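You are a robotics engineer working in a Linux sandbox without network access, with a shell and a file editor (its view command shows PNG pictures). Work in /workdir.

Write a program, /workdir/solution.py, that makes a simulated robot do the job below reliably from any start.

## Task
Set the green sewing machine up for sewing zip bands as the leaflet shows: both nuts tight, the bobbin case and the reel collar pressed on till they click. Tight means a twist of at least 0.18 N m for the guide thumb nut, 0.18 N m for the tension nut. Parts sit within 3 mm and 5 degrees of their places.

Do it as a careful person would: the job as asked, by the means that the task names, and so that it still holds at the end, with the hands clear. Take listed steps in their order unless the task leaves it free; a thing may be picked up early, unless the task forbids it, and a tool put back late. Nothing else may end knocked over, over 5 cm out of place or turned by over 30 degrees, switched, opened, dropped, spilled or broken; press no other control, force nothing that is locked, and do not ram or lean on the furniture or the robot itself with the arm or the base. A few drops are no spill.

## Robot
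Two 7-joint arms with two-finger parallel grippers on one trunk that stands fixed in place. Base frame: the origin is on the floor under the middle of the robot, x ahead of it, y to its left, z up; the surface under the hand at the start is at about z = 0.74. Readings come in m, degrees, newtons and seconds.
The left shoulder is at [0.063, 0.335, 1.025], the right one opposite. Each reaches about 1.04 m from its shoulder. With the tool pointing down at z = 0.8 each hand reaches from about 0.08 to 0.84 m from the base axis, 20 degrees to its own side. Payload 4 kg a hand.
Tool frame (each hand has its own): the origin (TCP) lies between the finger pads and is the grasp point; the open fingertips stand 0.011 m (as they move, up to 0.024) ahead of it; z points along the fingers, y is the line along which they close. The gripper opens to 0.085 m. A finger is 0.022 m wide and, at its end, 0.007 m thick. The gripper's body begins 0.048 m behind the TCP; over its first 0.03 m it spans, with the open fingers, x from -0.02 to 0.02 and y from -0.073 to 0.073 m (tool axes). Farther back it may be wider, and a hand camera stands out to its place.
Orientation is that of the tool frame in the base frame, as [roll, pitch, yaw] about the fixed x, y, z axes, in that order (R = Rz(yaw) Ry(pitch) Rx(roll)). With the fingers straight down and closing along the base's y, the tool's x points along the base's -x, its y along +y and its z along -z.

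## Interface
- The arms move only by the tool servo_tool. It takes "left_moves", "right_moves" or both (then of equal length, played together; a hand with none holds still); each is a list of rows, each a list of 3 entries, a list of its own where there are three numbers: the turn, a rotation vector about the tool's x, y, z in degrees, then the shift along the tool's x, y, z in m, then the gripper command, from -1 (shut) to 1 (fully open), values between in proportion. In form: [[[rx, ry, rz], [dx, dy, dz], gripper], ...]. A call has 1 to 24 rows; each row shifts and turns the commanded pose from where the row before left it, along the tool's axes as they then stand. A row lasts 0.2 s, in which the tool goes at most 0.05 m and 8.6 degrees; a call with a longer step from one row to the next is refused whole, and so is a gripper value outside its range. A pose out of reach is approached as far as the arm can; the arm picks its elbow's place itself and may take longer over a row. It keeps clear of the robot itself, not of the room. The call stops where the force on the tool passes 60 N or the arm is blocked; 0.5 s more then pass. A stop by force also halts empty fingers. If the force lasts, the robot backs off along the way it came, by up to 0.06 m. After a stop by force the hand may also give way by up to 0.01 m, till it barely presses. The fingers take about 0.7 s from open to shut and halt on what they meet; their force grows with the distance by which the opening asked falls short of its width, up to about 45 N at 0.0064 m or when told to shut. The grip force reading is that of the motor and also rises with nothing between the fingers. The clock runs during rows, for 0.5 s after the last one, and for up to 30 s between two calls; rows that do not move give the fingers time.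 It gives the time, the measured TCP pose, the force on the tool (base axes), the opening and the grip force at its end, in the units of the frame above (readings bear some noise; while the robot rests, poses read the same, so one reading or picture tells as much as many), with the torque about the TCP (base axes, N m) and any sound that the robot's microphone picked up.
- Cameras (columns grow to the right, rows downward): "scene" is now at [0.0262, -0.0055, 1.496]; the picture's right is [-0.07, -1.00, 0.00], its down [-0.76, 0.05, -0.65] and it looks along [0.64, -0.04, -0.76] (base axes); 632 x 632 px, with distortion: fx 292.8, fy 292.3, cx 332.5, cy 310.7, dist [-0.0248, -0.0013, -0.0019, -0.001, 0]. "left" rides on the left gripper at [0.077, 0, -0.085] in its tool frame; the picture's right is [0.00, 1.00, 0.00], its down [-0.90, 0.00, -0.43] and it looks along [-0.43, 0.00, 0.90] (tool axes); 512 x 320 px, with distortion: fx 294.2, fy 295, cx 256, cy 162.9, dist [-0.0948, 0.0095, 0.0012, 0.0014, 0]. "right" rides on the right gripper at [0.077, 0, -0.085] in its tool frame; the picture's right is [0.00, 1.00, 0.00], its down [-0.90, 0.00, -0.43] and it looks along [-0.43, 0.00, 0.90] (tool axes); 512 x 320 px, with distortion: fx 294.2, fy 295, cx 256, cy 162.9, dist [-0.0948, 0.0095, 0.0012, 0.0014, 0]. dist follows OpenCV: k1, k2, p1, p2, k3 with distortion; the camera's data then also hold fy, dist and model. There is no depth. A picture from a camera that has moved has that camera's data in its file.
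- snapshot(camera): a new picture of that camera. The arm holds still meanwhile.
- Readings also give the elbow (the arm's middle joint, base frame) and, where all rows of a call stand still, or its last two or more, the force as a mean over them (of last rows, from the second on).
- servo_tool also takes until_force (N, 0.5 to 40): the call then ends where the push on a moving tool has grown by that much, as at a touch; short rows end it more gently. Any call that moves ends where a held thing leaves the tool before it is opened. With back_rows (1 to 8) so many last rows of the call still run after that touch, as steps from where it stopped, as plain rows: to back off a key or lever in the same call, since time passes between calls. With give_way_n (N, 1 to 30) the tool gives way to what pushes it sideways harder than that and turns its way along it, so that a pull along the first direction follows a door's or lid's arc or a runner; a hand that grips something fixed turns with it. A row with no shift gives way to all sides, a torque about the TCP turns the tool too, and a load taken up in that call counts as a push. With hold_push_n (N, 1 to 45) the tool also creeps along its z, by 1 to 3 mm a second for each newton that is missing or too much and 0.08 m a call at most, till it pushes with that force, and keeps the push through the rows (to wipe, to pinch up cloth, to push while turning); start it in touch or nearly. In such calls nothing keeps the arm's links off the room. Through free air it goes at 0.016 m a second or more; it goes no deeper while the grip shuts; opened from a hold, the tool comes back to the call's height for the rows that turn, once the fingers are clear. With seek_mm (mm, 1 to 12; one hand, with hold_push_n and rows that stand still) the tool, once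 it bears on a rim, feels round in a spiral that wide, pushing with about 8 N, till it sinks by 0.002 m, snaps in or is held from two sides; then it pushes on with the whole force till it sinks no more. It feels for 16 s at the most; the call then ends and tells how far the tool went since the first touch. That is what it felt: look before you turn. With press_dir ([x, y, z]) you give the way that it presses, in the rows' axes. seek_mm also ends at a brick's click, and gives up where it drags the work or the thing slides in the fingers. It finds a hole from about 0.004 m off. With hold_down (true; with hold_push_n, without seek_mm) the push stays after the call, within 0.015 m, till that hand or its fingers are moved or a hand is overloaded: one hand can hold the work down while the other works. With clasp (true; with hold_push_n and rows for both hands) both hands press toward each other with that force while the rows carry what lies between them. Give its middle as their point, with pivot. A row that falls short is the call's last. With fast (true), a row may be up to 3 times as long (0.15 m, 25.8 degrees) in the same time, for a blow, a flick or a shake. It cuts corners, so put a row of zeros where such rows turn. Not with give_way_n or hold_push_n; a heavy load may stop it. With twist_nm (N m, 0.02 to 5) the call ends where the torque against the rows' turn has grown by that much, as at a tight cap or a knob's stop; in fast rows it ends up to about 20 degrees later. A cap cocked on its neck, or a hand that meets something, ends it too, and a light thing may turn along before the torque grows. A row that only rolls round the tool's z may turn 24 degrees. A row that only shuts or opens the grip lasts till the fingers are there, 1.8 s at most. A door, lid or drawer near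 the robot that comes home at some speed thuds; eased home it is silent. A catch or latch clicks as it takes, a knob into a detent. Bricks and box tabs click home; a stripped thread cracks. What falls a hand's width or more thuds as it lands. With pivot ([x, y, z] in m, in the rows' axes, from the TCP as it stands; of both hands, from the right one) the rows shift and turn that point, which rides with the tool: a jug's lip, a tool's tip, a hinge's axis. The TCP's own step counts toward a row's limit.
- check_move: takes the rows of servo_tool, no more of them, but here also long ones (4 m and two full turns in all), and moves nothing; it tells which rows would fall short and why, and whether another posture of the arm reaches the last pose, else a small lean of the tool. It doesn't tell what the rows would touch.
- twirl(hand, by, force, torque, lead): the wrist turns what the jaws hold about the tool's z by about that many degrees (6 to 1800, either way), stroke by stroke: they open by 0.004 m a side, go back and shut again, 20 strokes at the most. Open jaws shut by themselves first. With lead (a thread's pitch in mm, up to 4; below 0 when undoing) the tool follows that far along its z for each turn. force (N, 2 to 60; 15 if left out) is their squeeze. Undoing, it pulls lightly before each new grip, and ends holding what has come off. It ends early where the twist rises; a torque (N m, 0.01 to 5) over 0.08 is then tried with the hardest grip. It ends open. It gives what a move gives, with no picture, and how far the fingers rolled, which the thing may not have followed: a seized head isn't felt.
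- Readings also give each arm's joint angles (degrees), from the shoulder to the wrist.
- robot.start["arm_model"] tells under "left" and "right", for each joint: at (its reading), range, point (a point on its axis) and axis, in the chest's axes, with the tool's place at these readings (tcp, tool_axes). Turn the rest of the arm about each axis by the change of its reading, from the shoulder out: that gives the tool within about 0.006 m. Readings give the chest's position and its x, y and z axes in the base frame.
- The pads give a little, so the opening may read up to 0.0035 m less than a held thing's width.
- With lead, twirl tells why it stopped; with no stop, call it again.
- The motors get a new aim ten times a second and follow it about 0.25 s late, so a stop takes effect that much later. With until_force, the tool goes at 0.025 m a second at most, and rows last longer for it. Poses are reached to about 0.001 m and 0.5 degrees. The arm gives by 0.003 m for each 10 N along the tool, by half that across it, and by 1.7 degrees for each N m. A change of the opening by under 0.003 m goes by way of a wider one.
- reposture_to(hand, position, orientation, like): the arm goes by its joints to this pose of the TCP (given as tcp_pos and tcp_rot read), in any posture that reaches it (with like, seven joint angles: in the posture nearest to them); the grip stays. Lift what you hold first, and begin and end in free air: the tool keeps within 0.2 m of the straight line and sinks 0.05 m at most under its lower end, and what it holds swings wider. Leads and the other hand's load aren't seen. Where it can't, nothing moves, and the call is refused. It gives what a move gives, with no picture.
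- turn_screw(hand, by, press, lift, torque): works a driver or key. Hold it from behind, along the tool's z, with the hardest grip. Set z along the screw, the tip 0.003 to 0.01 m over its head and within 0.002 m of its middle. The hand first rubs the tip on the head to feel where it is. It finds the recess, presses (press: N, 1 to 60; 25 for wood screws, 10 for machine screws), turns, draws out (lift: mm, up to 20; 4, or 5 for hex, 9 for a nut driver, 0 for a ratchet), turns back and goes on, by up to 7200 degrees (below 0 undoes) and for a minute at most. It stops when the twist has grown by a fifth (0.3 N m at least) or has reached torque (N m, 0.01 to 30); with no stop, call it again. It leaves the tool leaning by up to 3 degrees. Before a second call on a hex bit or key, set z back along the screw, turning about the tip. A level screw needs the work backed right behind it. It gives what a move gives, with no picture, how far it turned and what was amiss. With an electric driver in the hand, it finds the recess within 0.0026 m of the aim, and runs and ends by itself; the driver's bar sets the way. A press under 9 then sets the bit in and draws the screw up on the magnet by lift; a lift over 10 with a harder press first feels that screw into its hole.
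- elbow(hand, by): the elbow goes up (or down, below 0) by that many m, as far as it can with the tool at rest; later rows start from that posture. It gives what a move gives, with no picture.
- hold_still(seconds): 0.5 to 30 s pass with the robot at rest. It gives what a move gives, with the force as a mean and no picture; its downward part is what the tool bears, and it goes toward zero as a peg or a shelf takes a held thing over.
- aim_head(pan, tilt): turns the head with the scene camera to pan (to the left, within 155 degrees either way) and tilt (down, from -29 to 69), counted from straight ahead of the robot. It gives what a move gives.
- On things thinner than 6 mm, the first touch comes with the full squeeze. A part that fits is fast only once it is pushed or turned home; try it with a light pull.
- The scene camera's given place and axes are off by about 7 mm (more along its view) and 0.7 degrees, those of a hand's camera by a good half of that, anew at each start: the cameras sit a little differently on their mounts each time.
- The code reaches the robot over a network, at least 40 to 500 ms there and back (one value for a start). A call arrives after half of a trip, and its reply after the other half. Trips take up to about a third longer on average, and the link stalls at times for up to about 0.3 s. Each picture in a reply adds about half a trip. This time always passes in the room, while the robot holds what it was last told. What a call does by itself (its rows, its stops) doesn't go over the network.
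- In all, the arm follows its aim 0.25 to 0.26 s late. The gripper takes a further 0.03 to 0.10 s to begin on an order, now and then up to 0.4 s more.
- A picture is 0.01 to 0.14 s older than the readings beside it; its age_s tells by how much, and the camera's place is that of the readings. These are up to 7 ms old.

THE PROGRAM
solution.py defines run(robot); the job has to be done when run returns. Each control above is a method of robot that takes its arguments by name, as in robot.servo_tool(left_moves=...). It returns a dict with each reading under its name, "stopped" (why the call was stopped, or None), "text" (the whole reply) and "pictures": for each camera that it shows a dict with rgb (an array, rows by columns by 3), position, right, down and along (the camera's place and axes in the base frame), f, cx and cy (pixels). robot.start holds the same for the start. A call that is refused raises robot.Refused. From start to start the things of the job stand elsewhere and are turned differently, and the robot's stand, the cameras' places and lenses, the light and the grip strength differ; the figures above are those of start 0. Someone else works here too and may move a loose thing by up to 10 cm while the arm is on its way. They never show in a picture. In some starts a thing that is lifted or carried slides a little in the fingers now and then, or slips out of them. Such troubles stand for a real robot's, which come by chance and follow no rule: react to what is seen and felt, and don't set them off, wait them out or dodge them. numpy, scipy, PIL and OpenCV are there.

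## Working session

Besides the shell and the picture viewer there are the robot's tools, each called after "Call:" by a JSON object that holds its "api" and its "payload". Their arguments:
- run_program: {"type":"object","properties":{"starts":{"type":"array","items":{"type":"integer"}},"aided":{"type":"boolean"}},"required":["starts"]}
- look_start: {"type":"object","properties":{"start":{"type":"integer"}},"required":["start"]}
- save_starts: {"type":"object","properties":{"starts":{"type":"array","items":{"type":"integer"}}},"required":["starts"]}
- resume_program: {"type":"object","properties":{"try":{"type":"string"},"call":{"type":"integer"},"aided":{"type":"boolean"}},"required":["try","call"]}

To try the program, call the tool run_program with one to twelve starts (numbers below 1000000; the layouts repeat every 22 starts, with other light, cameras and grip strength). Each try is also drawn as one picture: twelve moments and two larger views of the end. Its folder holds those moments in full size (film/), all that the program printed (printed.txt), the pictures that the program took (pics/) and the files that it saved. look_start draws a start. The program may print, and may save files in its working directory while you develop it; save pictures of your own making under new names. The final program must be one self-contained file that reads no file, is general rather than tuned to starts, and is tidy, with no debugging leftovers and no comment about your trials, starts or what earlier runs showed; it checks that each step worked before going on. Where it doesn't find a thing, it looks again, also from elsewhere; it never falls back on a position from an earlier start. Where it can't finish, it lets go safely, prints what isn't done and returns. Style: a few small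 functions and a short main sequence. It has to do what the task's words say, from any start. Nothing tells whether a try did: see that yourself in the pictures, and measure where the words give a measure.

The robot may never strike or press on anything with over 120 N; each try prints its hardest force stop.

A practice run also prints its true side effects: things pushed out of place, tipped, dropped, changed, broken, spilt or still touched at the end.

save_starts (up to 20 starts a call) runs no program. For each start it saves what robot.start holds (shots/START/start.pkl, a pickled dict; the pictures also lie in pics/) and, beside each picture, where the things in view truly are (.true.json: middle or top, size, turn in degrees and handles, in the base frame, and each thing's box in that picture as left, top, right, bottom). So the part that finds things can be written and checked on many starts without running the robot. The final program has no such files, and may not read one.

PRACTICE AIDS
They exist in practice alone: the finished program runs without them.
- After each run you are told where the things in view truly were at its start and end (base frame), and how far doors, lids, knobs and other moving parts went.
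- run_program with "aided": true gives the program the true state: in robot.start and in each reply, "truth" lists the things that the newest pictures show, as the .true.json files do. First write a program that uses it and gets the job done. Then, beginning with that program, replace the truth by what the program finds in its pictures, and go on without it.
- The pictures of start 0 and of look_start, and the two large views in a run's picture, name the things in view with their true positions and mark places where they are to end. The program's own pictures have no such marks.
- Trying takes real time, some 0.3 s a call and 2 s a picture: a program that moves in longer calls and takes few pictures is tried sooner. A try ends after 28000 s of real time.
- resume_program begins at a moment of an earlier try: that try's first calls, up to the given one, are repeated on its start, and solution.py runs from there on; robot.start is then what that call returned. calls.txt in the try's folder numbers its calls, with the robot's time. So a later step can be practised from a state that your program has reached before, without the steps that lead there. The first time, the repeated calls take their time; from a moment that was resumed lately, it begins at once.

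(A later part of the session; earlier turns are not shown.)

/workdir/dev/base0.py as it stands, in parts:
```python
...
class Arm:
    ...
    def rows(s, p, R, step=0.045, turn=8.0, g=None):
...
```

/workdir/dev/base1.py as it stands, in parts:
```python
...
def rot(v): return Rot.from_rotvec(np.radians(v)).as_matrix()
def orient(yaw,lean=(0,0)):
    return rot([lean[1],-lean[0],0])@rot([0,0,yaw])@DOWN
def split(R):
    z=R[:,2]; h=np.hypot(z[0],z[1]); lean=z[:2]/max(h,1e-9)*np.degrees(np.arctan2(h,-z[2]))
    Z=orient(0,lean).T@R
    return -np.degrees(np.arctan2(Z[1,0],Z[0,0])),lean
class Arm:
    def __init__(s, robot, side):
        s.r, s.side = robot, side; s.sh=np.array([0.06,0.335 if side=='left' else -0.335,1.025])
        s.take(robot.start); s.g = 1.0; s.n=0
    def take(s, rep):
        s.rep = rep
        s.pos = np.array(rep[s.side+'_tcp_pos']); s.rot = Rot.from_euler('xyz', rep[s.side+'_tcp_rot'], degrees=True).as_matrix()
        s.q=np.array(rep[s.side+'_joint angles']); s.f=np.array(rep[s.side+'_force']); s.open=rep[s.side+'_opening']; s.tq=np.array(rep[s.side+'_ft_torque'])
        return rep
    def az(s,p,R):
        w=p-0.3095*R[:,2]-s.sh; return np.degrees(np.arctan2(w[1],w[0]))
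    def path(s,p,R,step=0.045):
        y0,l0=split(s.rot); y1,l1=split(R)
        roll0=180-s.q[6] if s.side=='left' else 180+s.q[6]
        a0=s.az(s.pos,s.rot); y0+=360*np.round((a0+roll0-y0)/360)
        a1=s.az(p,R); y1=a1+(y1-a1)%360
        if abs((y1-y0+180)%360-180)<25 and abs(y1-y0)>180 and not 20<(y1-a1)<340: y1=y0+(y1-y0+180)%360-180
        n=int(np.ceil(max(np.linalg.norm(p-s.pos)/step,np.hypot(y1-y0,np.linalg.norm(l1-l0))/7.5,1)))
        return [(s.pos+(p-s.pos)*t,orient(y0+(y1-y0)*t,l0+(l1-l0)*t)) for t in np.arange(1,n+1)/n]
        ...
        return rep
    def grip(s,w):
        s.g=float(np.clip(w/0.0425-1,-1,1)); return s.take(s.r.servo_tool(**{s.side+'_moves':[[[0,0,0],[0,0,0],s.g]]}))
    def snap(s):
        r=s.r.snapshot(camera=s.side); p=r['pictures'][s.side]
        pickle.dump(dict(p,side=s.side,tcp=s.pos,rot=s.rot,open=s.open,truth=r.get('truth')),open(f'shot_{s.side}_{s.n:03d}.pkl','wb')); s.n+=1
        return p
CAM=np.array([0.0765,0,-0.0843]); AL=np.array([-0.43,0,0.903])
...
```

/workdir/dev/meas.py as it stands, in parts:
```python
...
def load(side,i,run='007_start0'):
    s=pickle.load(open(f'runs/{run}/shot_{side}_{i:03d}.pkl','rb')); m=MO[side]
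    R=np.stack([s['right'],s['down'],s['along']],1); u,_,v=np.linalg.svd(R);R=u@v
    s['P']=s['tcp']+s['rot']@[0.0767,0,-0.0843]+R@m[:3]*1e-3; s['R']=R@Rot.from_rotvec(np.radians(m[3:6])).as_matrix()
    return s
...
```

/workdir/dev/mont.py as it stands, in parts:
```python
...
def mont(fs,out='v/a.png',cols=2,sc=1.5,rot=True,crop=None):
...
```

View /workdir/v/a.png

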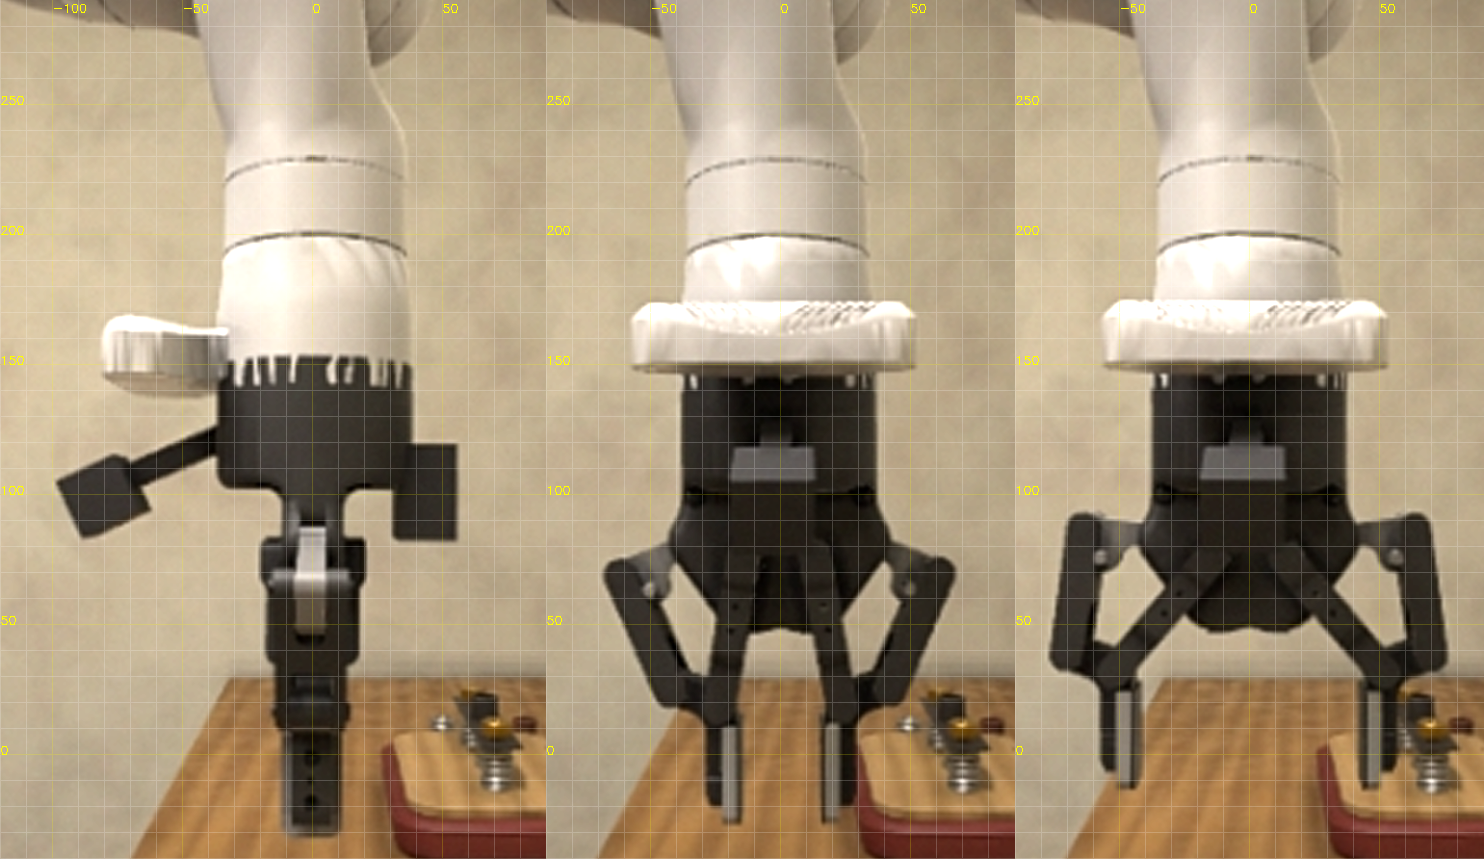

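```bash
cd /workdir
python3 - <<'E'
s=open('dev/base1.py').read()
a=s.index("    def path(s"); b=s.index("    def grip(s")
new='''    def sync(s): s.cp,s.cR,s.k=s.pos.copy(),s.rot.copy(),1
    def path(s,p,R,step=0.045):
        y0,l0=split(s.cR); y1,l1=split(R)
        roll0=180-s.q[6] if s.side=='left' else 180+s.q[6]
        a0=s.az(s.cp,s.cR); y0+=360*np.round((a0+roll0-y0)/360)
        a1=s.az(p,R); y1=a1+(y1-a1)%360
        if abs((y1-y0+180)%360-180)<25 and abs(y1-y0)>180 and not 20<(y1-a1)<340: y1=y0+(y1-y0+180)%360-180
        n=int(np.ceil(max(np.linalg.norm(p-s.cp)/step,np.hypot(y1-y0,np.linalg.norm(l1-l0))/7.5,1)))
        return [(s.cp+(p-s.cp)*t,orient(y0+(y1-y0)*t,l0+(l1-l0)*t)) for t in np.arange(1,n+1)/n]
    def play(s,poses,idle=0,learn=True,**k):
        for i in range(0,len(poses),22):
            p,R=s.cp,s.cR; rows=[]
            for q,Q in poses[i:i+22]:
                rows.append([np.degrees(Rot.from_matrix(R.T@Q).as_rotvec()).tolist(),(R.T@(q-p)).tolist(),s.g]); p,R=q,Q
            rows+=[[[0,0,0],[0,0,0],s.g]]*idle
            rep=s.take(s.r.servo_tool(**{s.side+'_moves':rows},**k)); s.cp,s.cR=p,R
            if rep['stopped'] or k: s.sync(); break
            if learn:
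                s.k+=1; g=max(1/s.k,0.2)
                if np.linalg.norm(s.pos-s.cp)>0.004: g=1;s.k=1
                s.cp=s.cp+g*(s.pos-s.cp); s.cR=Rot.from_rotvec(g*Rot.from_matrix(s.rot@s.cR.T).as_rotvec()).as_matrix()@s.cR
        return rep
    def go(s,p,R=None,step=0.045,idle=2,quiet=False,**k):
        p=np.array(p,float); R=s.cR if R is None else R
        rep=s.play(s.path(p,R,step),0 if k.get('until_force') else idle,**k)
        if not quiet: print(s.side,'go',p*1000,'err',((s.pos-p)*1000).round(1), np.degrees(Rot.from_matrix(R.T@s.rot).as_rotvec()).round(1), 'F',s.f, 'w',s.open,rep['stopped'] or '', s.q.round(0) if abs(s.q[6])>160 else '',s.extra())
        return rep
    def extra(s):
        return {k:v for k,v in s.rep.items() if not k.startswith(('left_','right_','chest','head','clock','text','stopped','pictures','truth','left joints','right joints'))} or ''
'''
s=s[:a]+new+s[b:]
s=s.replace("s.g = 1.0; s.n=0","s.g = 1.0; s.n=0; s.sync()")
s+='''
def tip(w): return 0.011+np.sqrt(0.0571**2-(w/2-0.0049)**2)-0.043
def M(u,v,z): return np.array([587+v,-80-u,z])*1e-3
'''
open('dev/base2.py','w').write(s)
E
cat dev/base2.py > solution.py; cat >> solution.py <<'E'
def run(robot):
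    L,Rr=Arm(robot,'left'),Arm(robot,'right')
    L.go([0.38,0.22,0.80],orient(60))
    for w in (0.085,0.06,0.04,0.02,0.0):
        L.grip(w); L.go([0.38,0.22,0.74+tip(w)+0.005]); r=L.go([0.38,0.22,0.74],step=0.002,until_force=3)
        print('w',L.open,'tip',L.pos[2]-0.74,tip(w)); 
        L.take(robot.hold_still(seconds=1)); print(L.pos*1000,L.f)
        L.go(L.pos-[0,0,0.003]); L.go([0.38,0.22,0.80])
    print(r['text'])
    SHOW=np.array([0.40,0.05,1.0])
    def show(A,B,name,c,w,zt,yaw):
        c=np.array(c); R=orient(yaw); p=np.array([c[0],c[1],zt+tip(w)])
        A.grip(min(0.085,w+0.016)); A.go([p[0],p[1],1.0],R); A.go(p+[0,0,0.05]); A.go(p+[0,0,0.01]); A.go(p,step=0.005); r=A.grip(w-0.008); print(name,A.open,r[A.side+'_gripper_force'])
        A.go([p[0],p[1],1.0]); A.go(SHOW,orient(90 if A is L else -90)); A.snap(); B.snap()
        A.go([p[0],p[1],1.0],R); A.go(p+[0,0,0.01]); A.go(p-[0,0,0.005],step=0.002,until_force=3); A.grip(min(0.085,w+0.016)); A.go([p[0],p[1],1.0])
    R=orient(90,(0,64.5)); Rr.go(SHOW-[0,0,0.025]-R@(CAM+AL*0.16),R)
    show(L,Rr,'case',[0.472,0.14],0.034,0.743,90)
    show(L,Rr,'bobbin',[0.466,0.312],0.026,0.760,90)
    show(L,Rr,'spring',[0.524,0.368],0.014,0.748,90)
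    show(L,Rr,'nut',[0.453,0.086],0.028,0.746,90)
    show(L,Rr,'reel',[0.73,0.063],0.056,0.752,140) if 0 else 0
    Rr.go([0.4,-0.35,1.05],orient(-90))
    R=orient(-90,(0,-64.5)); L.go([0.4,0.3,1.1],orient(180)); L.go(SHOW-[0,0,0.025]-R@(CAM+AL*0.16),R)
    show(Rr,L,'thumb',[0.527,-0.29],0.026,0.756,-90)
    show(Rr,L,'disc',[0.512,-0.429],0.032,0.755,-90)
    show(Rr,L,'dish',[0.647,-0.468],0.058,0.757,-90)
E
```

```text
(no output)
```

Call:
{"api": "run_program", "payload": {"starts": [0]}}

```text
start 0: the program crashed; ended at 152 s after 95 calls; force stops 0; side effects: none; picture: runs/009_start0/film.png
truly, at the start (base frame, m): large bobbin middle [0.466, 0.312, 0.761], turned -93.0 degrees; bay cover plate middle [0.629, 0.423, 0.747], turned -84.0 degrees; zip guide middle [0.826, -0.108, 0.747], turned -148.0 degrees; tension disc middle [0.512, -0.429, 0.759], turned -104.0 degrees; tension disc middle [0.496, -0.495, 0.759], turned -104.0 degrees; tension spring middle [0.524, 0.368, 0.749], turned 91.0 degrees; cone dish middle [0.647, -0.468, 0.761], turned -104.0 degrees; small thread cone middle [0.791, -0.473, 0.791], turned 84.0 degrees; zip reel middle [0.73, 0.063, 0.755], turned -177.0 degrees; bobbin case middle [0.472, 0.14, 0.746], turned -14.0 degrees; guide thumb nut middle [0.527, -0.29, 0.758], turned 103.0 degrees; tension nut middle [0.453, 0.086, 0.748], turned 75.0 degrees; reel collar middle [0.546, 0.22, 0.754], turned -20.0 degrees
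truly, at the end (base frame, m): large bobbin middle [0.465, 0.31, 0.761], turned -93.0 degrees; bay cover plate middle [0.629, 0.423, 0.747], turned -84.0 degrees; zip guide middle [0.826, -0.108, 0.747], turned -148.0 degrees; tension disc middle [0.512, -0.429, 0.759], turned -104.0 degrees; tension disc middle [0.496, -0.495, 0.759], turned -104.0 degrees; tension spring middle [0.524, 0.37, 0.749], turned 91.0 degrees; cone dish middle [0.647, -0.468, 0.761], turned -104.0 degrees; small thread cone middle [0.791, -0.473, 0.791], turned 84.0 degrees; zip reel middle [0.73, 0.063, 0.755], turned -177.0 degrees; bobbin case middle [0.472, 0.14, 0.746], turned -14.0 degrees; guide thumb nut middle [0.527, -0.29, 0.758], turned 103.0 degrees; tension nut middle [0.452, 0.085, 0.748], turned 73.0 degrees; reel collar middle [0.546, 0.22, 0.754], turned -20.0 degrees; parts block middle [0.534, 0.275, 0.748], turned -93.0 degrees; parts block middle [0.572, -0.48, 0.748], turned -104.0 degrees
 [-0.   0.1  0.1] F [-1.2  0.1  0.2] w 0.0442   
left go [453.    86.   820.37] err [ 2.   0.6 -1. ] [-0.   0.1  0.1] F [ 0.7  0.  -0.5] w 0.0442   
left go [453.    86.   780.37] err [-1.5  1.1 -1.6] [-0.  0.  0.] F [0.6 0.8 0.5] w 0.0442   
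left go [453.    86.   770.37] err [-1.5  1.1 -0.7] [-0.  0.  0.] F [-0.5  0.   0.1] w 0.0442   
nut 0.0267 43.5
left go [ 453.   86. 1000.] err [-10.5  18.9 -68. ] [ -7.7 -14.1   0.7] F [ 1.5  4.7 -9. ] w 0.0267 stopped in row 8 (left hand): the arm was blocked (hand on the other arm); the commanded pose is now the measured one  {'stops so far': 1}
left go [ 400.   50. 1000.] err [  0.4  31.8 -52.5] [ -9.8 -10.5  -6.2] F [  6.8  14.7 -17.7] w 0.0267 stopped in row 5 (left hand): the arm was blocked (hand on the other arm); the commanded pose is now the measured one  {'stops so far': 2}
left go [ 453.   86. 1000.] err [-10.1   5.7 -47.2] [-3.7 -8.5  1.5] F [ 2.6  3.8 -9.5] w 0.0267 stopped in row 5 (left hand): the arm was blocked (hand on the other arm); the commanded pose is now the measured one  {'stops so far': 3}
left go [453.    86.   780.37] err [  2.1 -11.   -1.5] [0.8 1.3 0.8] F [ 0.  -0.4  0.4] w 0.0267   {'stops so far': 3}
left go [453.    86.   765.37] err [ 1.3 -3.8  5.4] [ 0.  -0.1 -0. ] F [-0.1  0.1 -0.3] w 0.0267 stopped in row 5 (left hand): the force on the tool changed by as much as was asked; the commanded pose now lies on the row's line, as far along as the tool got  {'stops so far': 3}
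left go [ 453.   86. 1000.] err [ -1.   13.4 -20.3] [-1.  -7.1 -0.5] F [ -0.4  11.5 -37.3] w 0.0439   {'stops so far': 3}
Traceback (most recent call last):
  File "solution.py", line 87, in run
    Rr.go([0.4,-0.35,1.05],orient(-90))
    ~~~~~^^^^^^^^^^^^^^^^^^^^^^^^^^^^^^
  File "solution.py", line 47, in go
    rep=s.play(s.path(p,R,step),0 if k.get('until_force') else idle,**k)
  File "solution.py", line 38, in play
    rep=s.take(s.r.servo_tool(**{s.side+'_moves':rows},**k)); s.cp,s.cR=p,R
               ~~~~~~~~~~~~~~^^^^^^^^^^^^^^^^^^^^^^^^^^^^^^
Refused: row 1 steps farther than a row can; nothing moved
```

```bash
cd /workdir; R=$(ls -d runs/*|tail -1); cat $R/printed.txt | cut -c1-220 | head -75;  grep -E "^(case|bobbin|spring|nut|thumb|disc|dish)" $R/printed.txt; python3 -c "
from dev.mont import *
fs=sorted(glob.glob('$R/pics/*.png'))[3:]
mont(fs,sc=1.9,cols=5,crop=(156,110,356,320))"
```

```text
left go [380. 220. 800.] err [ 0.5 -2.2 -0.6] [ 0.  -0.3  0.1] F [ 0.6 -0.7  0.5] w 0.0851   
left go [380.   220.   755.97] err [2.2 0.4 1.4] [ 0.  -0.1  0.1] F [-0.5  0.5  0.1] w 0.0851   
left go [380. 220. 740.] err [ 0.5  0.9 10.8] [0.  0.  0.1] F [ 0.9 -0.7  0.4] w 0.0851 stopped in row 5 (left hand): the force on the tool changed by as much as was asked; the commanded pose now lies on the row's line, 
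w 0.0851 tip 0.010800000000000032 0.010972665730671169
[380.6 220.8 750.9] [-0.1  0.6 -0.1]
left go [380.6 220.8 747.9] err [0.1 0.  2.8] [0. 0. 0.] F [-0.4  0.6  6.9] w 0.0855   
left go [380. 220. 800.] err [-0.9 -0.7 -2.8] [-0.  -0.1 -0. ] F [ 0.3 -0.4 -0.4] w 0.0852   
left go [380.   220.   764.29] err [-1.6 -1.1 -1.1] [ 0.  -0.1  0. ] F [-1.5 -2.   0.2] w 0.0604   
left go [380. 220. 740.] err [-1.  -0.4 18.7] [ 0. -0.  0.] F [ 0.5 -1.1  1.1] w 0.0604 stopped in row 4 (left hand): the force on the tool changed by as much as was asked; the commanded pose now lies on the row's line, 
w 0.0604 tip 0.01870000000000005 0.01928742535943874
[379.  219.5 758.7] [-0.2 -0.2 -0.2]
left go [379.  219.5 755.7] err [0.2 0.  2.8] [-0.1  0.2  0. ] F [-2.9 -0.6  8. ] w 0.0608   
left go [380. 220. 800.] err [ 0.2  0.4 -0.9] [ 0.  -0.1 -0. ] F [-0.2 -1.   0.1] w 0.0602   
left go [380.   220.   768.07] err [-0.8  1.2 -3.2] [ 0.  -0.1 -0. ] F [-0.5 -0.3  0.3] w 0.0406   
left go [380. 220. 740.] err [-0.3  1.  22.5] [ 0. -0. -0.] F [1. 0. 0.] w 0.0406 stopped in row 4 (left hand): the force on the tool changed by as much as was asked; the commanded pose now lies on the row's line, as far
w 0.0406 tip 0.022499999999999964 0.023067231635519866
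[379.7 222.  762.6] [ 0.4 -1.6  0.8]
left go [379.7 222.  759.6] err [0.  0.  2.9] [-0.   0.1  0. ] F [-0.3  0.8  5.5] w 0.0406   
left go [380. 220. 800.] err [ 0.3  1.9 -0.6] [-0. -0. -0.] F [0.4 0.1 1.5] w 0.0406   
left go [380.   220.   769.87] err [-0.9  0.  -0.8] [-0. -0. -0.] F [0.7 0.5 0.3] w 0.0205   
left go [380. 220. 740.] err [ 0.2 -0.2 24.2] [-0. -0. -0.] F [-0.6  0.8  0. ] w 0.0205 stopped in row 4 (left hand): the force on the tool changed by as much as was asked; the commanded pose now lies on the row's line, 
w 0.0205 tip 0.0242 0.024871785623453047
[380.2 219.8 764.2] [ 0.4 -0.2 -0.3]
left go [380.2 219.8 761.2] err [0.1 0.  3. ] [ 0.1  0.1 -0. ] F [-0.5  1.7  6.8] w 0.0205   
left go [380. 220. 800.] err [-0.1  1.8 -2. ] [-0.1  0.1 -0.5] F [ 0.1 -0.2 -0.3] w 0.0205   
left go [380.   220.   769.89] err [-1.  -0.8 -2.1] [-0.1  0.1 -0.3] F [-0.1  0.   0. ] w 0.0002   
left go [380. 220. 740.] err [ 0.  -1.8 23.9] [-0.1  0.1 -0.2] F [-0.9 -0.5 -0.3] w 0.0002 stopped in row 4 (left hand): the force on the tool changed by as much as was asked; the commanded pose now lies on the row's lin
w 0.0002 tip 0.023900000000000032 0.024889366317441083
[379.9 218.2 763.9] [0.3 0.  0.1]
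left go [379.9 218.2 760.9] err [-0.1  0.1  2.9] [ 0.2  0.  -0. ] F [0.5 0.2 6.1] w 0.0002   
left go [380. 220. 800.] err [-1.5  1.2 -2. ] [0. 0. 0.] F [-0.5  0.1 -0.2] w 0.0002   
clock: 37.6
left_tcp_pos: [0.38, 0.2182, 0.7639]
left_tcp_rot: [179.9, 0.1, -119.7]
left_force: [-0.9, -0.5, -0.3]
left_ft_torque: [-0.02, -0.02, 0.01]
left_opening: 0.0002
left_gripper_force: 32.8
left_joint angles: [20.4, 34.5, 1.7, 126.8, -2.8, 18.7, 103.4]
left_elbow: [0.2848, 0.2513, 1.3716]
right_tcp_pos: [0.4044, -0.219, 1.1056]
right_tcp_rot: [179.9, 0.1, 180.0]
right_force: [-0.7, -0.6, -0.1]
right_ft_torque: [-0.01, -0.03, 0.0]
right_opening: 0.0853
right_gripper_force: 0.0
right_joint angles: [-36.6, 18.8, -74.1, 87.0, 18.1, 87.7, 142.6]
right_elbow: [0.1574, -0.4154, 1.423]
left joints allow a turn about the tool's z of: [140.0, -350.0]
chest position: [-0.0001, -0.0001, 1.0249]
chest axes: [[1.0, 0.0, 0.0], [0.0, 1.0, 0.0], [0.0, 0.0, 1.0]]
head pan, tilt: [-3.8, 49.8]
stopped in row 4 (left hand): the force on the tool changed by as much as was asked; the commanded pose now lies on the row's line, as far along as the tool got
right go [ 400.     -1.   1007.86] err [ 0.2 -1.9  0.7] [-0.1  0.2  0.1] F [ 0.5 -0.3 -0.4] w 0.0853   
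left go [ 472.  140. 1000.] err [ 0.9 -1.6 -0.4] [0.1 0.3 0.4] F [-0.3 -0.4 -0.8] w 0.05   
left go [472.  140.  816.8] err [-2.9  1.   0.1] [-0.1  0.   0.2] F [0.7 0.2 0.3] w 0.05   
left go [472.  140.  776.8] err [-1.2 -0.4 -0. ] [-0.1  0.1  0.2] F [ 0.1  0.4 -0.3] w 0.05   
left go [472.  140.  766.8] err [ 2.9 -0.4  3.1] [0.4 0.1 0.1] F [0.7 0.9 6.3] w 0.0507   
case 0.0265 3.6
left go [ 472.  140. 1000.] err [-0.8 -1.9 -2.7] [-0.5 -0.1  0. ] F [ 0.7 -0.3  0.4] w 0.0255   
left go [ 400.   50. 1000.] err [-0.9 -0.8 -0.3] [-0.   0.  -0.1] F [ 0.8 -0.7  0.1] w 0.0255   
left go [ 472.  140. 1000.] err [-0.4  0.   0.9] [-0.   0.  -0.1] F [0.2 0.6 0.2] w 0.0255   
left go [472.  140.  776.8] err [ 1.2  5.  -3.1] [-0.2 -0.1 -0.1] F [0.5 0.4 1.4] w 0.0255   
left go [472.  140.  761.8] err [ 0.4  3.7 11.2] [-0. -0. -0.] F [ 0.2  0.3 -0.5] w 0.0255 stopped in row 3 (left hand): the force on the tool changed by as much as was asked; the commanded pose now lies on the row's lin
left go [ 472.  140. 1000.] err [ 0.3 -5.3  1.2] [0. 0. 0.] F [-0.3 -0.5  0.1] w 0.0508   
left go [ 466.  312. 1000.] err [-0.6  0.3 -0.5] [-0.2  0.1  0. ] F [ 0.  -0.2  0.2] w 0.0415   
left go [466.   312.   834.52] err [0.1 0.6 1.5] [-0. -0. -0.] F [-0.7 -0.6 -0.6] w 0.0415   
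left go [466.   312.   794.52] err [0.6 1.3 0.7] [-0.1 -0.  -0. ] F [ 0.2 -0.4 -0.1] w 0.0415   
left go [466.   312.   784.52] err [-1.   2.2 -1. ] [-0.1 -0.  -0. ] F [-0.1  0.2  0.3] w 0.0415   
bobbin 0.0256 43.3
left go [ 466.  312. 1000.] err [-1.8  0.3 -1.5] [ 0. -0. -0.] F [ 0.9  0.5 -0.5] w 0.0256   
left go [ 400.   50. 1000.] err [-1.3  2.4 -3.4] [ 0.3  0.2 -0. ] F [ 1.2 -0.3 -1. ] w 0.0256   
left go [ 466.  312. 1000.] err [2.3 0.3 1.1] [-0.1 -0.2 -0. ] F [-0.3 -0.4 -0.6] w 0.0256   
left go [466.   312.   794.52] err [-1.8 -2.2  4. ] [-0.  -0.1 -0. ] F [ 0.9  0.8 -0.6] w 0.0256   
left go [466.   312.   779.52] err [-0.9  0.5  4.3] [ 0. -0. -0.] F [-0.5 -0.7  0.7] w 0.0256 stopped in row 9 (left hand): the force on the tool changed by as much as was asked; the commanded pose now lies on the row's 
case 0.0265 3.6
bobbin 0.0256 43.3
spring 0.0137 45.0
nut 0.0267 43.5
```

View /workdir/v/a.png

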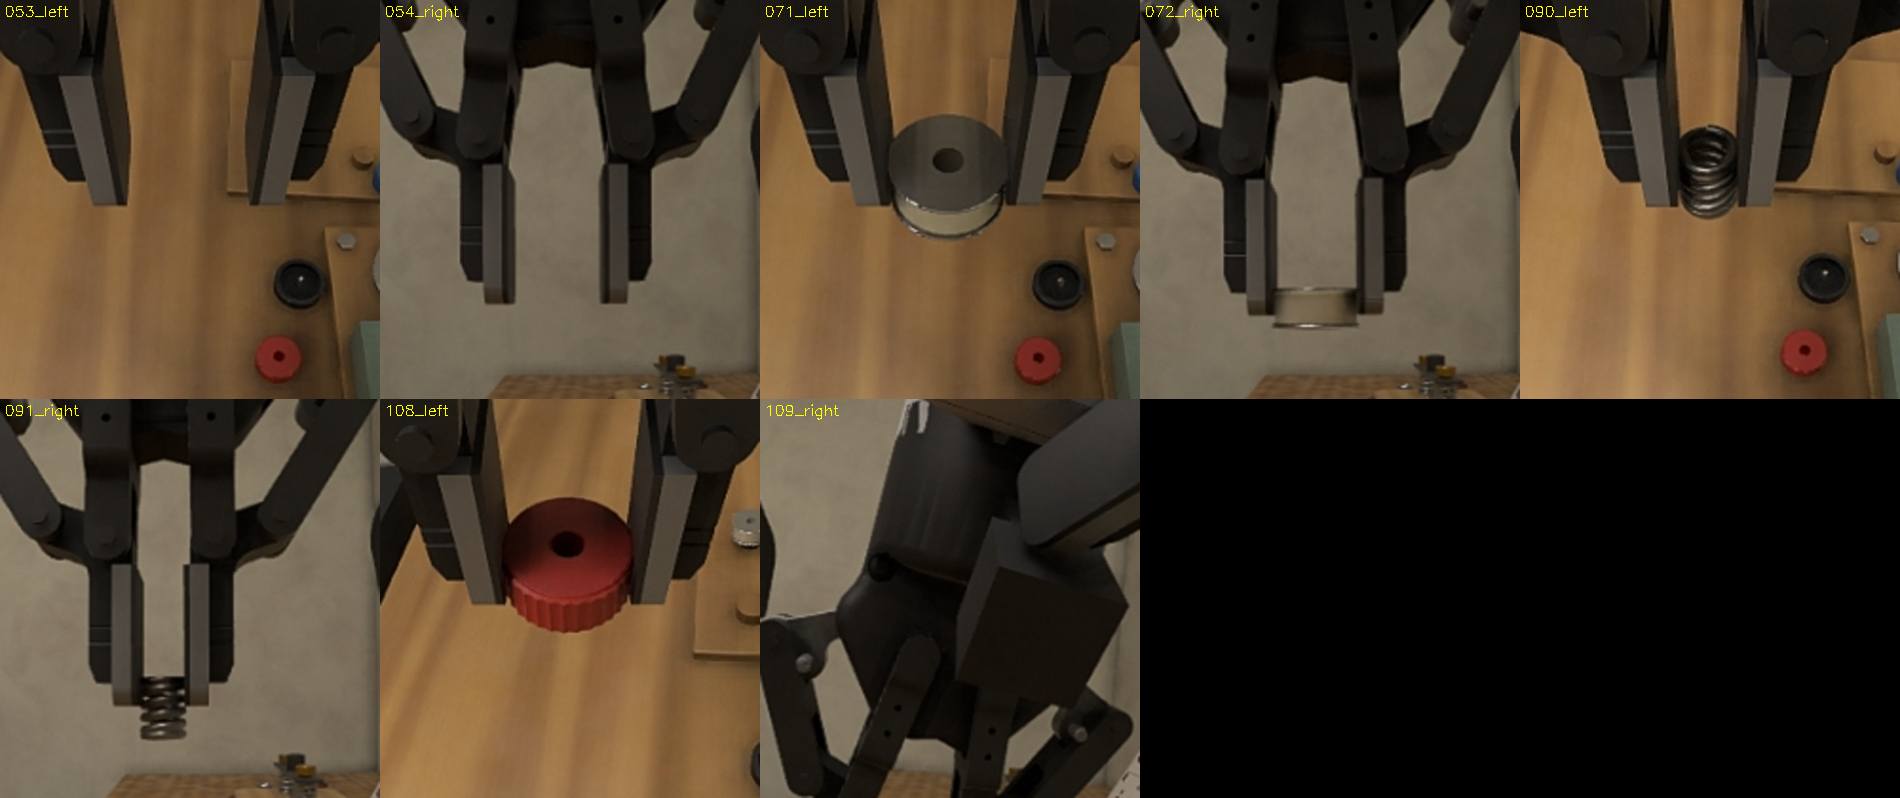

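```bash
cd /workdir
cat dev/base2.py > solution.py; cat >> solution.py <<'E'
def run(robot):
    L,Rr=Arm(robot,'left'),Arm(robot,'right')
    Rr.go([0.35,-0.45,1.1],orient(-90))
    rng=np.random.default_rng(0); log={}
    def mv(p,R,step=0.045,idle=2,ease=False,**k):
        P=L.path(p,R,step)
        if ease:
            a=P[-2][0] if len(P)>1 else L.cp
            P=P[:-1]+[(a+(p-a)*t,R) for t in (0.5,0.8,0.93,0.98,1)]
        L.play(P,idle,learn=False,**k); L.cp,L.cR=p,R
        return np.r_[(L.pos-p)*1000,np.degrees(Rot.from_matrix(L.rot@R.T).as_rotvec())]
    for i in range(36):
        p=np.array([rng.uniform(.45,.6),rng.uniform(.15,.35),0.92]); R=orient(rng.uniform(60,120))
        mode=i%3
        mv(p+[0,0,0.12],R)
        e=[mv(p,R,idle=(2,6,1)[mode],ease=mode==2)]
        for j in range(2): p=p-[0,0,.004]; e.append(mv(p,R,step=.002))
        p=p-[0,0,.01]; e.append(mv(p,R,step=.001,idle=0))
        p=p-[0,0,.01]; e.append(mv(p,R,step=.005,idle=0))
        log.setdefault(mode,[]).append(e)
    pickle.dump(log,open('log.pkl','wb'))
E
```

```text
(no output)
```

Call:
{"api": "run_program", "payload": {"starts": [0]}}

```text
start 0: the program ran to its end; ended at 412 s after 217 calls; force stops 0; side effects: none; picture: runs/010_start0/film.png
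truly, at the start (base frame, m): large bobbin middle [0.466, 0.312, 0.761], turned -93.0 degrees; bay cover plate middle [0.629, 0.423, 0.747], turned -84.0 degrees; zip guide middle [0.826, -0.108, 0.747], turned -148.0 degrees; tension disc middle [0.512, -0.429, 0.759], turned -104.0 degrees; tension disc middle [0.496, -0.495, 0.759], turned -104.0 degrees; tension spring middle [0.524, 0.368, 0.749], turned 91.0 degrees; cone dish middle [0.647, -0.468, 0.761], turned -104.0 degrees; small thread cone middle [0.791, -0.473, 0.791], turned 84.0 degrees; zip reel middle [0.73, 0.063, 0.755], turned -177.0 degrees; bobbin case middle [0.472, 0.14, 0.746], turned -14.0 degrees; guide thumb nut middle [0.527, -0.29, 0.758], turned 103.0 degrees; tension nut middle [0.453, 0.086, 0.748], turned 75.0 degrees; reel collar middle [0.546, 0.22, 0.754], turned -20.0 degrees
truly, at the end (base frame, m): large bobbin middle [0.466, 0.312, 0.761], turned -93.0 degrees; bay cover plate middle [0.629, 0.423, 0.747], turned -84.0 degrees; zip guide middle [0.826, -0.108, 0.747], turned -148.0 degrees; tension disc middle [0.512, -0.429, 0.759], turned -104.0 degrees; tension disc middle [0.496, -0.495, 0.759], turned -104.0 degrees; tension spring middle [0.524, 0.368, 0.749], turned 91.0 degrees; cone dish middle [0.647, -0.468, 0.761], turned -104.0 degrees; small thread cone middle [0.791, -0.473, 0.791], turned 84.0 degrees; zip reel middle [0.73, 0.063, 0.755], turned -177.0 degrees; bobbin case middle [0.472, 0.14, 0.746], turned -14.0 degrees; guide thumb nut middle [0.527, -0.29, 0.758], turned 103.0 degrees; tension nut middle [0.453, 0.086, 0.748], turned 75.0 degrees; reel collar middle [0.546, 0.22, 0.754], turned -20.0 degrees; parts block middle [0.534, 0.275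, 0.748], turned -93.0 degrees; leaflet middle [0.885, 0.202, 0.873], turned -86.0 degrees; scrap tray middle [0.567, 0.57, 0.752], turned -90.0 degrees
right go [ 350. -450. 1100.] err [ 0.1 -0.5  0. ] [-0.1  0.1 -0.2] F [0.  0.2 0.9] w 0.0853
```

```bash
cd /workdir; python3 - <<'E'
import pickle,glob,numpy as np
np.set_printoptions(suppress=True,precision=2,linewidth=250)
log=pickle.load(open(sorted(glob.glob('runs/*'))[-1]+'/log.pkl','rb'))
for k,v in log.items():
    v=np.array(v); print(k); print(np.c_[v.mean(0),v.std(0)])
np.set_printoptions(precision=1)
print(np.array(log[0])[:,:,:3].reshape(12,-1))
E
```

```text
0
[[-0.43  0.74  6.61 -0.01  0.02  0.    1.19  1.97  4.62  0.14  0.09  0.15]
 [-0.2   0.61  6.92 -0.01  0.02  0.01  0.73  0.59  4.63  0.14  0.1   0.14]
 [-0.03  0.49  6.78 -0.01  0.03  0.    0.6   0.49  4.65  0.14  0.09  0.15]
 [ 0.11  0.33  7.1  -0.02  0.03  0.01  0.62  0.41  4.59  0.13  0.1   0.16]
 [ 0.11  0.41  7.13 -0.02  0.05  0.01  0.66  0.8   4.48  0.13  0.1   0.14]]
1
[[-0.33 -0.02  6.56 -0.06 -0.04  0.06  1.39  1.62  3.92  0.06  0.11  0.12]
 [-0.02  0.23  7.07 -0.06 -0.01  0.06  0.62  0.8   3.92  0.06  0.1   0.12]
 [-0.18  0.5   6.88 -0.05 -0.    0.06  0.38  0.73  4.32  0.06  0.11  0.12]
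 [ 0.    0.36  7.43 -0.05  0.    0.06  0.49  0.48  4.54  0.06  0.1   0.12]
 [-0.23  0.4   6.93 -0.05  0.01  0.06  0.43  0.66  4.74  0.05  0.12  0.12]]
2
[[-0.12  0.5   7.31 -0.03  0.06 -0.    0.65  0.6   4.22  0.08  0.07  0.11]
 [-0.11  0.47  7.62 -0.03  0.05 -0.01  0.55  0.58  4.63  0.09  0.06  0.11]
 [-0.05  0.59  7.56 -0.03  0.05 -0.01  0.37  0.58  4.76  0.08  0.08  0.11]
 [-0.19  0.56  7.71 -0.03  0.06 -0.01  0.54  0.65  4.57  0.08  0.07  0.11]
 [-0.12  0.36  7.82 -0.05  0.06  0.01  0.49  0.52  4.47  0.09  0.06  0.11]]
[[-0.2  2.1  0.2  1.1  0.9  0.5  1.2  0.  -0.4  0.3  0.3 -0.2 -0.1 -0.8  1. ]
 [-2.4  3.4  2.  -1.   1.2  0.9  0.2  1.1  0.2  0.8  0.2  0.6 -1.2  0.1  0.9]
 [-2.6 -0.   2.2 -1.1 -0.1  1.5 -0.8 -0.2  2.3 -0.4 -0.2  3.  -0.3 -0.3  3.2]
 [ 0.6  2.2  1.3  0.4  0.1  3.3 -0.3  0.5  3.3 -0.6  0.2  4.7 -0.   0.1  3.4]
 [-0.2  2.   2.8 -0.3  0.8  3.6 -1.  -0.1  5.2 -0.2  0.1  5.7 -0.5  1.7  5.9]
 [ 0.4 -3.2  6.3 -0.9  0.1  6.7  0.6  0.1  5.7  0.9  1.1  5.1  1.2  1.3  4.8]
 [-0.1 -1.1  7.8  0.4 -0.1  8.4 -0.5  0.2  7.5  0.6 -0.2  7.7  0.9  0.4  7.2]
 [ 0.1 -1.3  9.8  0.2  0.9 10.1  0.5  0.7  9.3  1.3  0.1  9.9 -0.1 -0.   9.2]
 [-1.3  1.8  8.4 -1.3  1.   9.5 -0.6  0.5  9.8 -0.9  1.1  9.2 -0.3 -0.3 10.5]
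 [-0.9  1.5 12.7 -0.3  1.1 11.7 -0.2  0.9 11.5 -0.2  0.7 11.5  0.1  0.9 11.9]
 [ 2.   2.7 13.2  0.8  1.6 13.7  0.5  1.4 13.5 -0.2  0.1 13.2  1.1  0.  13.3]
 [-0.5 -1.3 12.6 -0.4 -0.2 13.1  0.   0.7 13.5 -0.1  0.4 14.8  0.5  1.8 14.3]]
```

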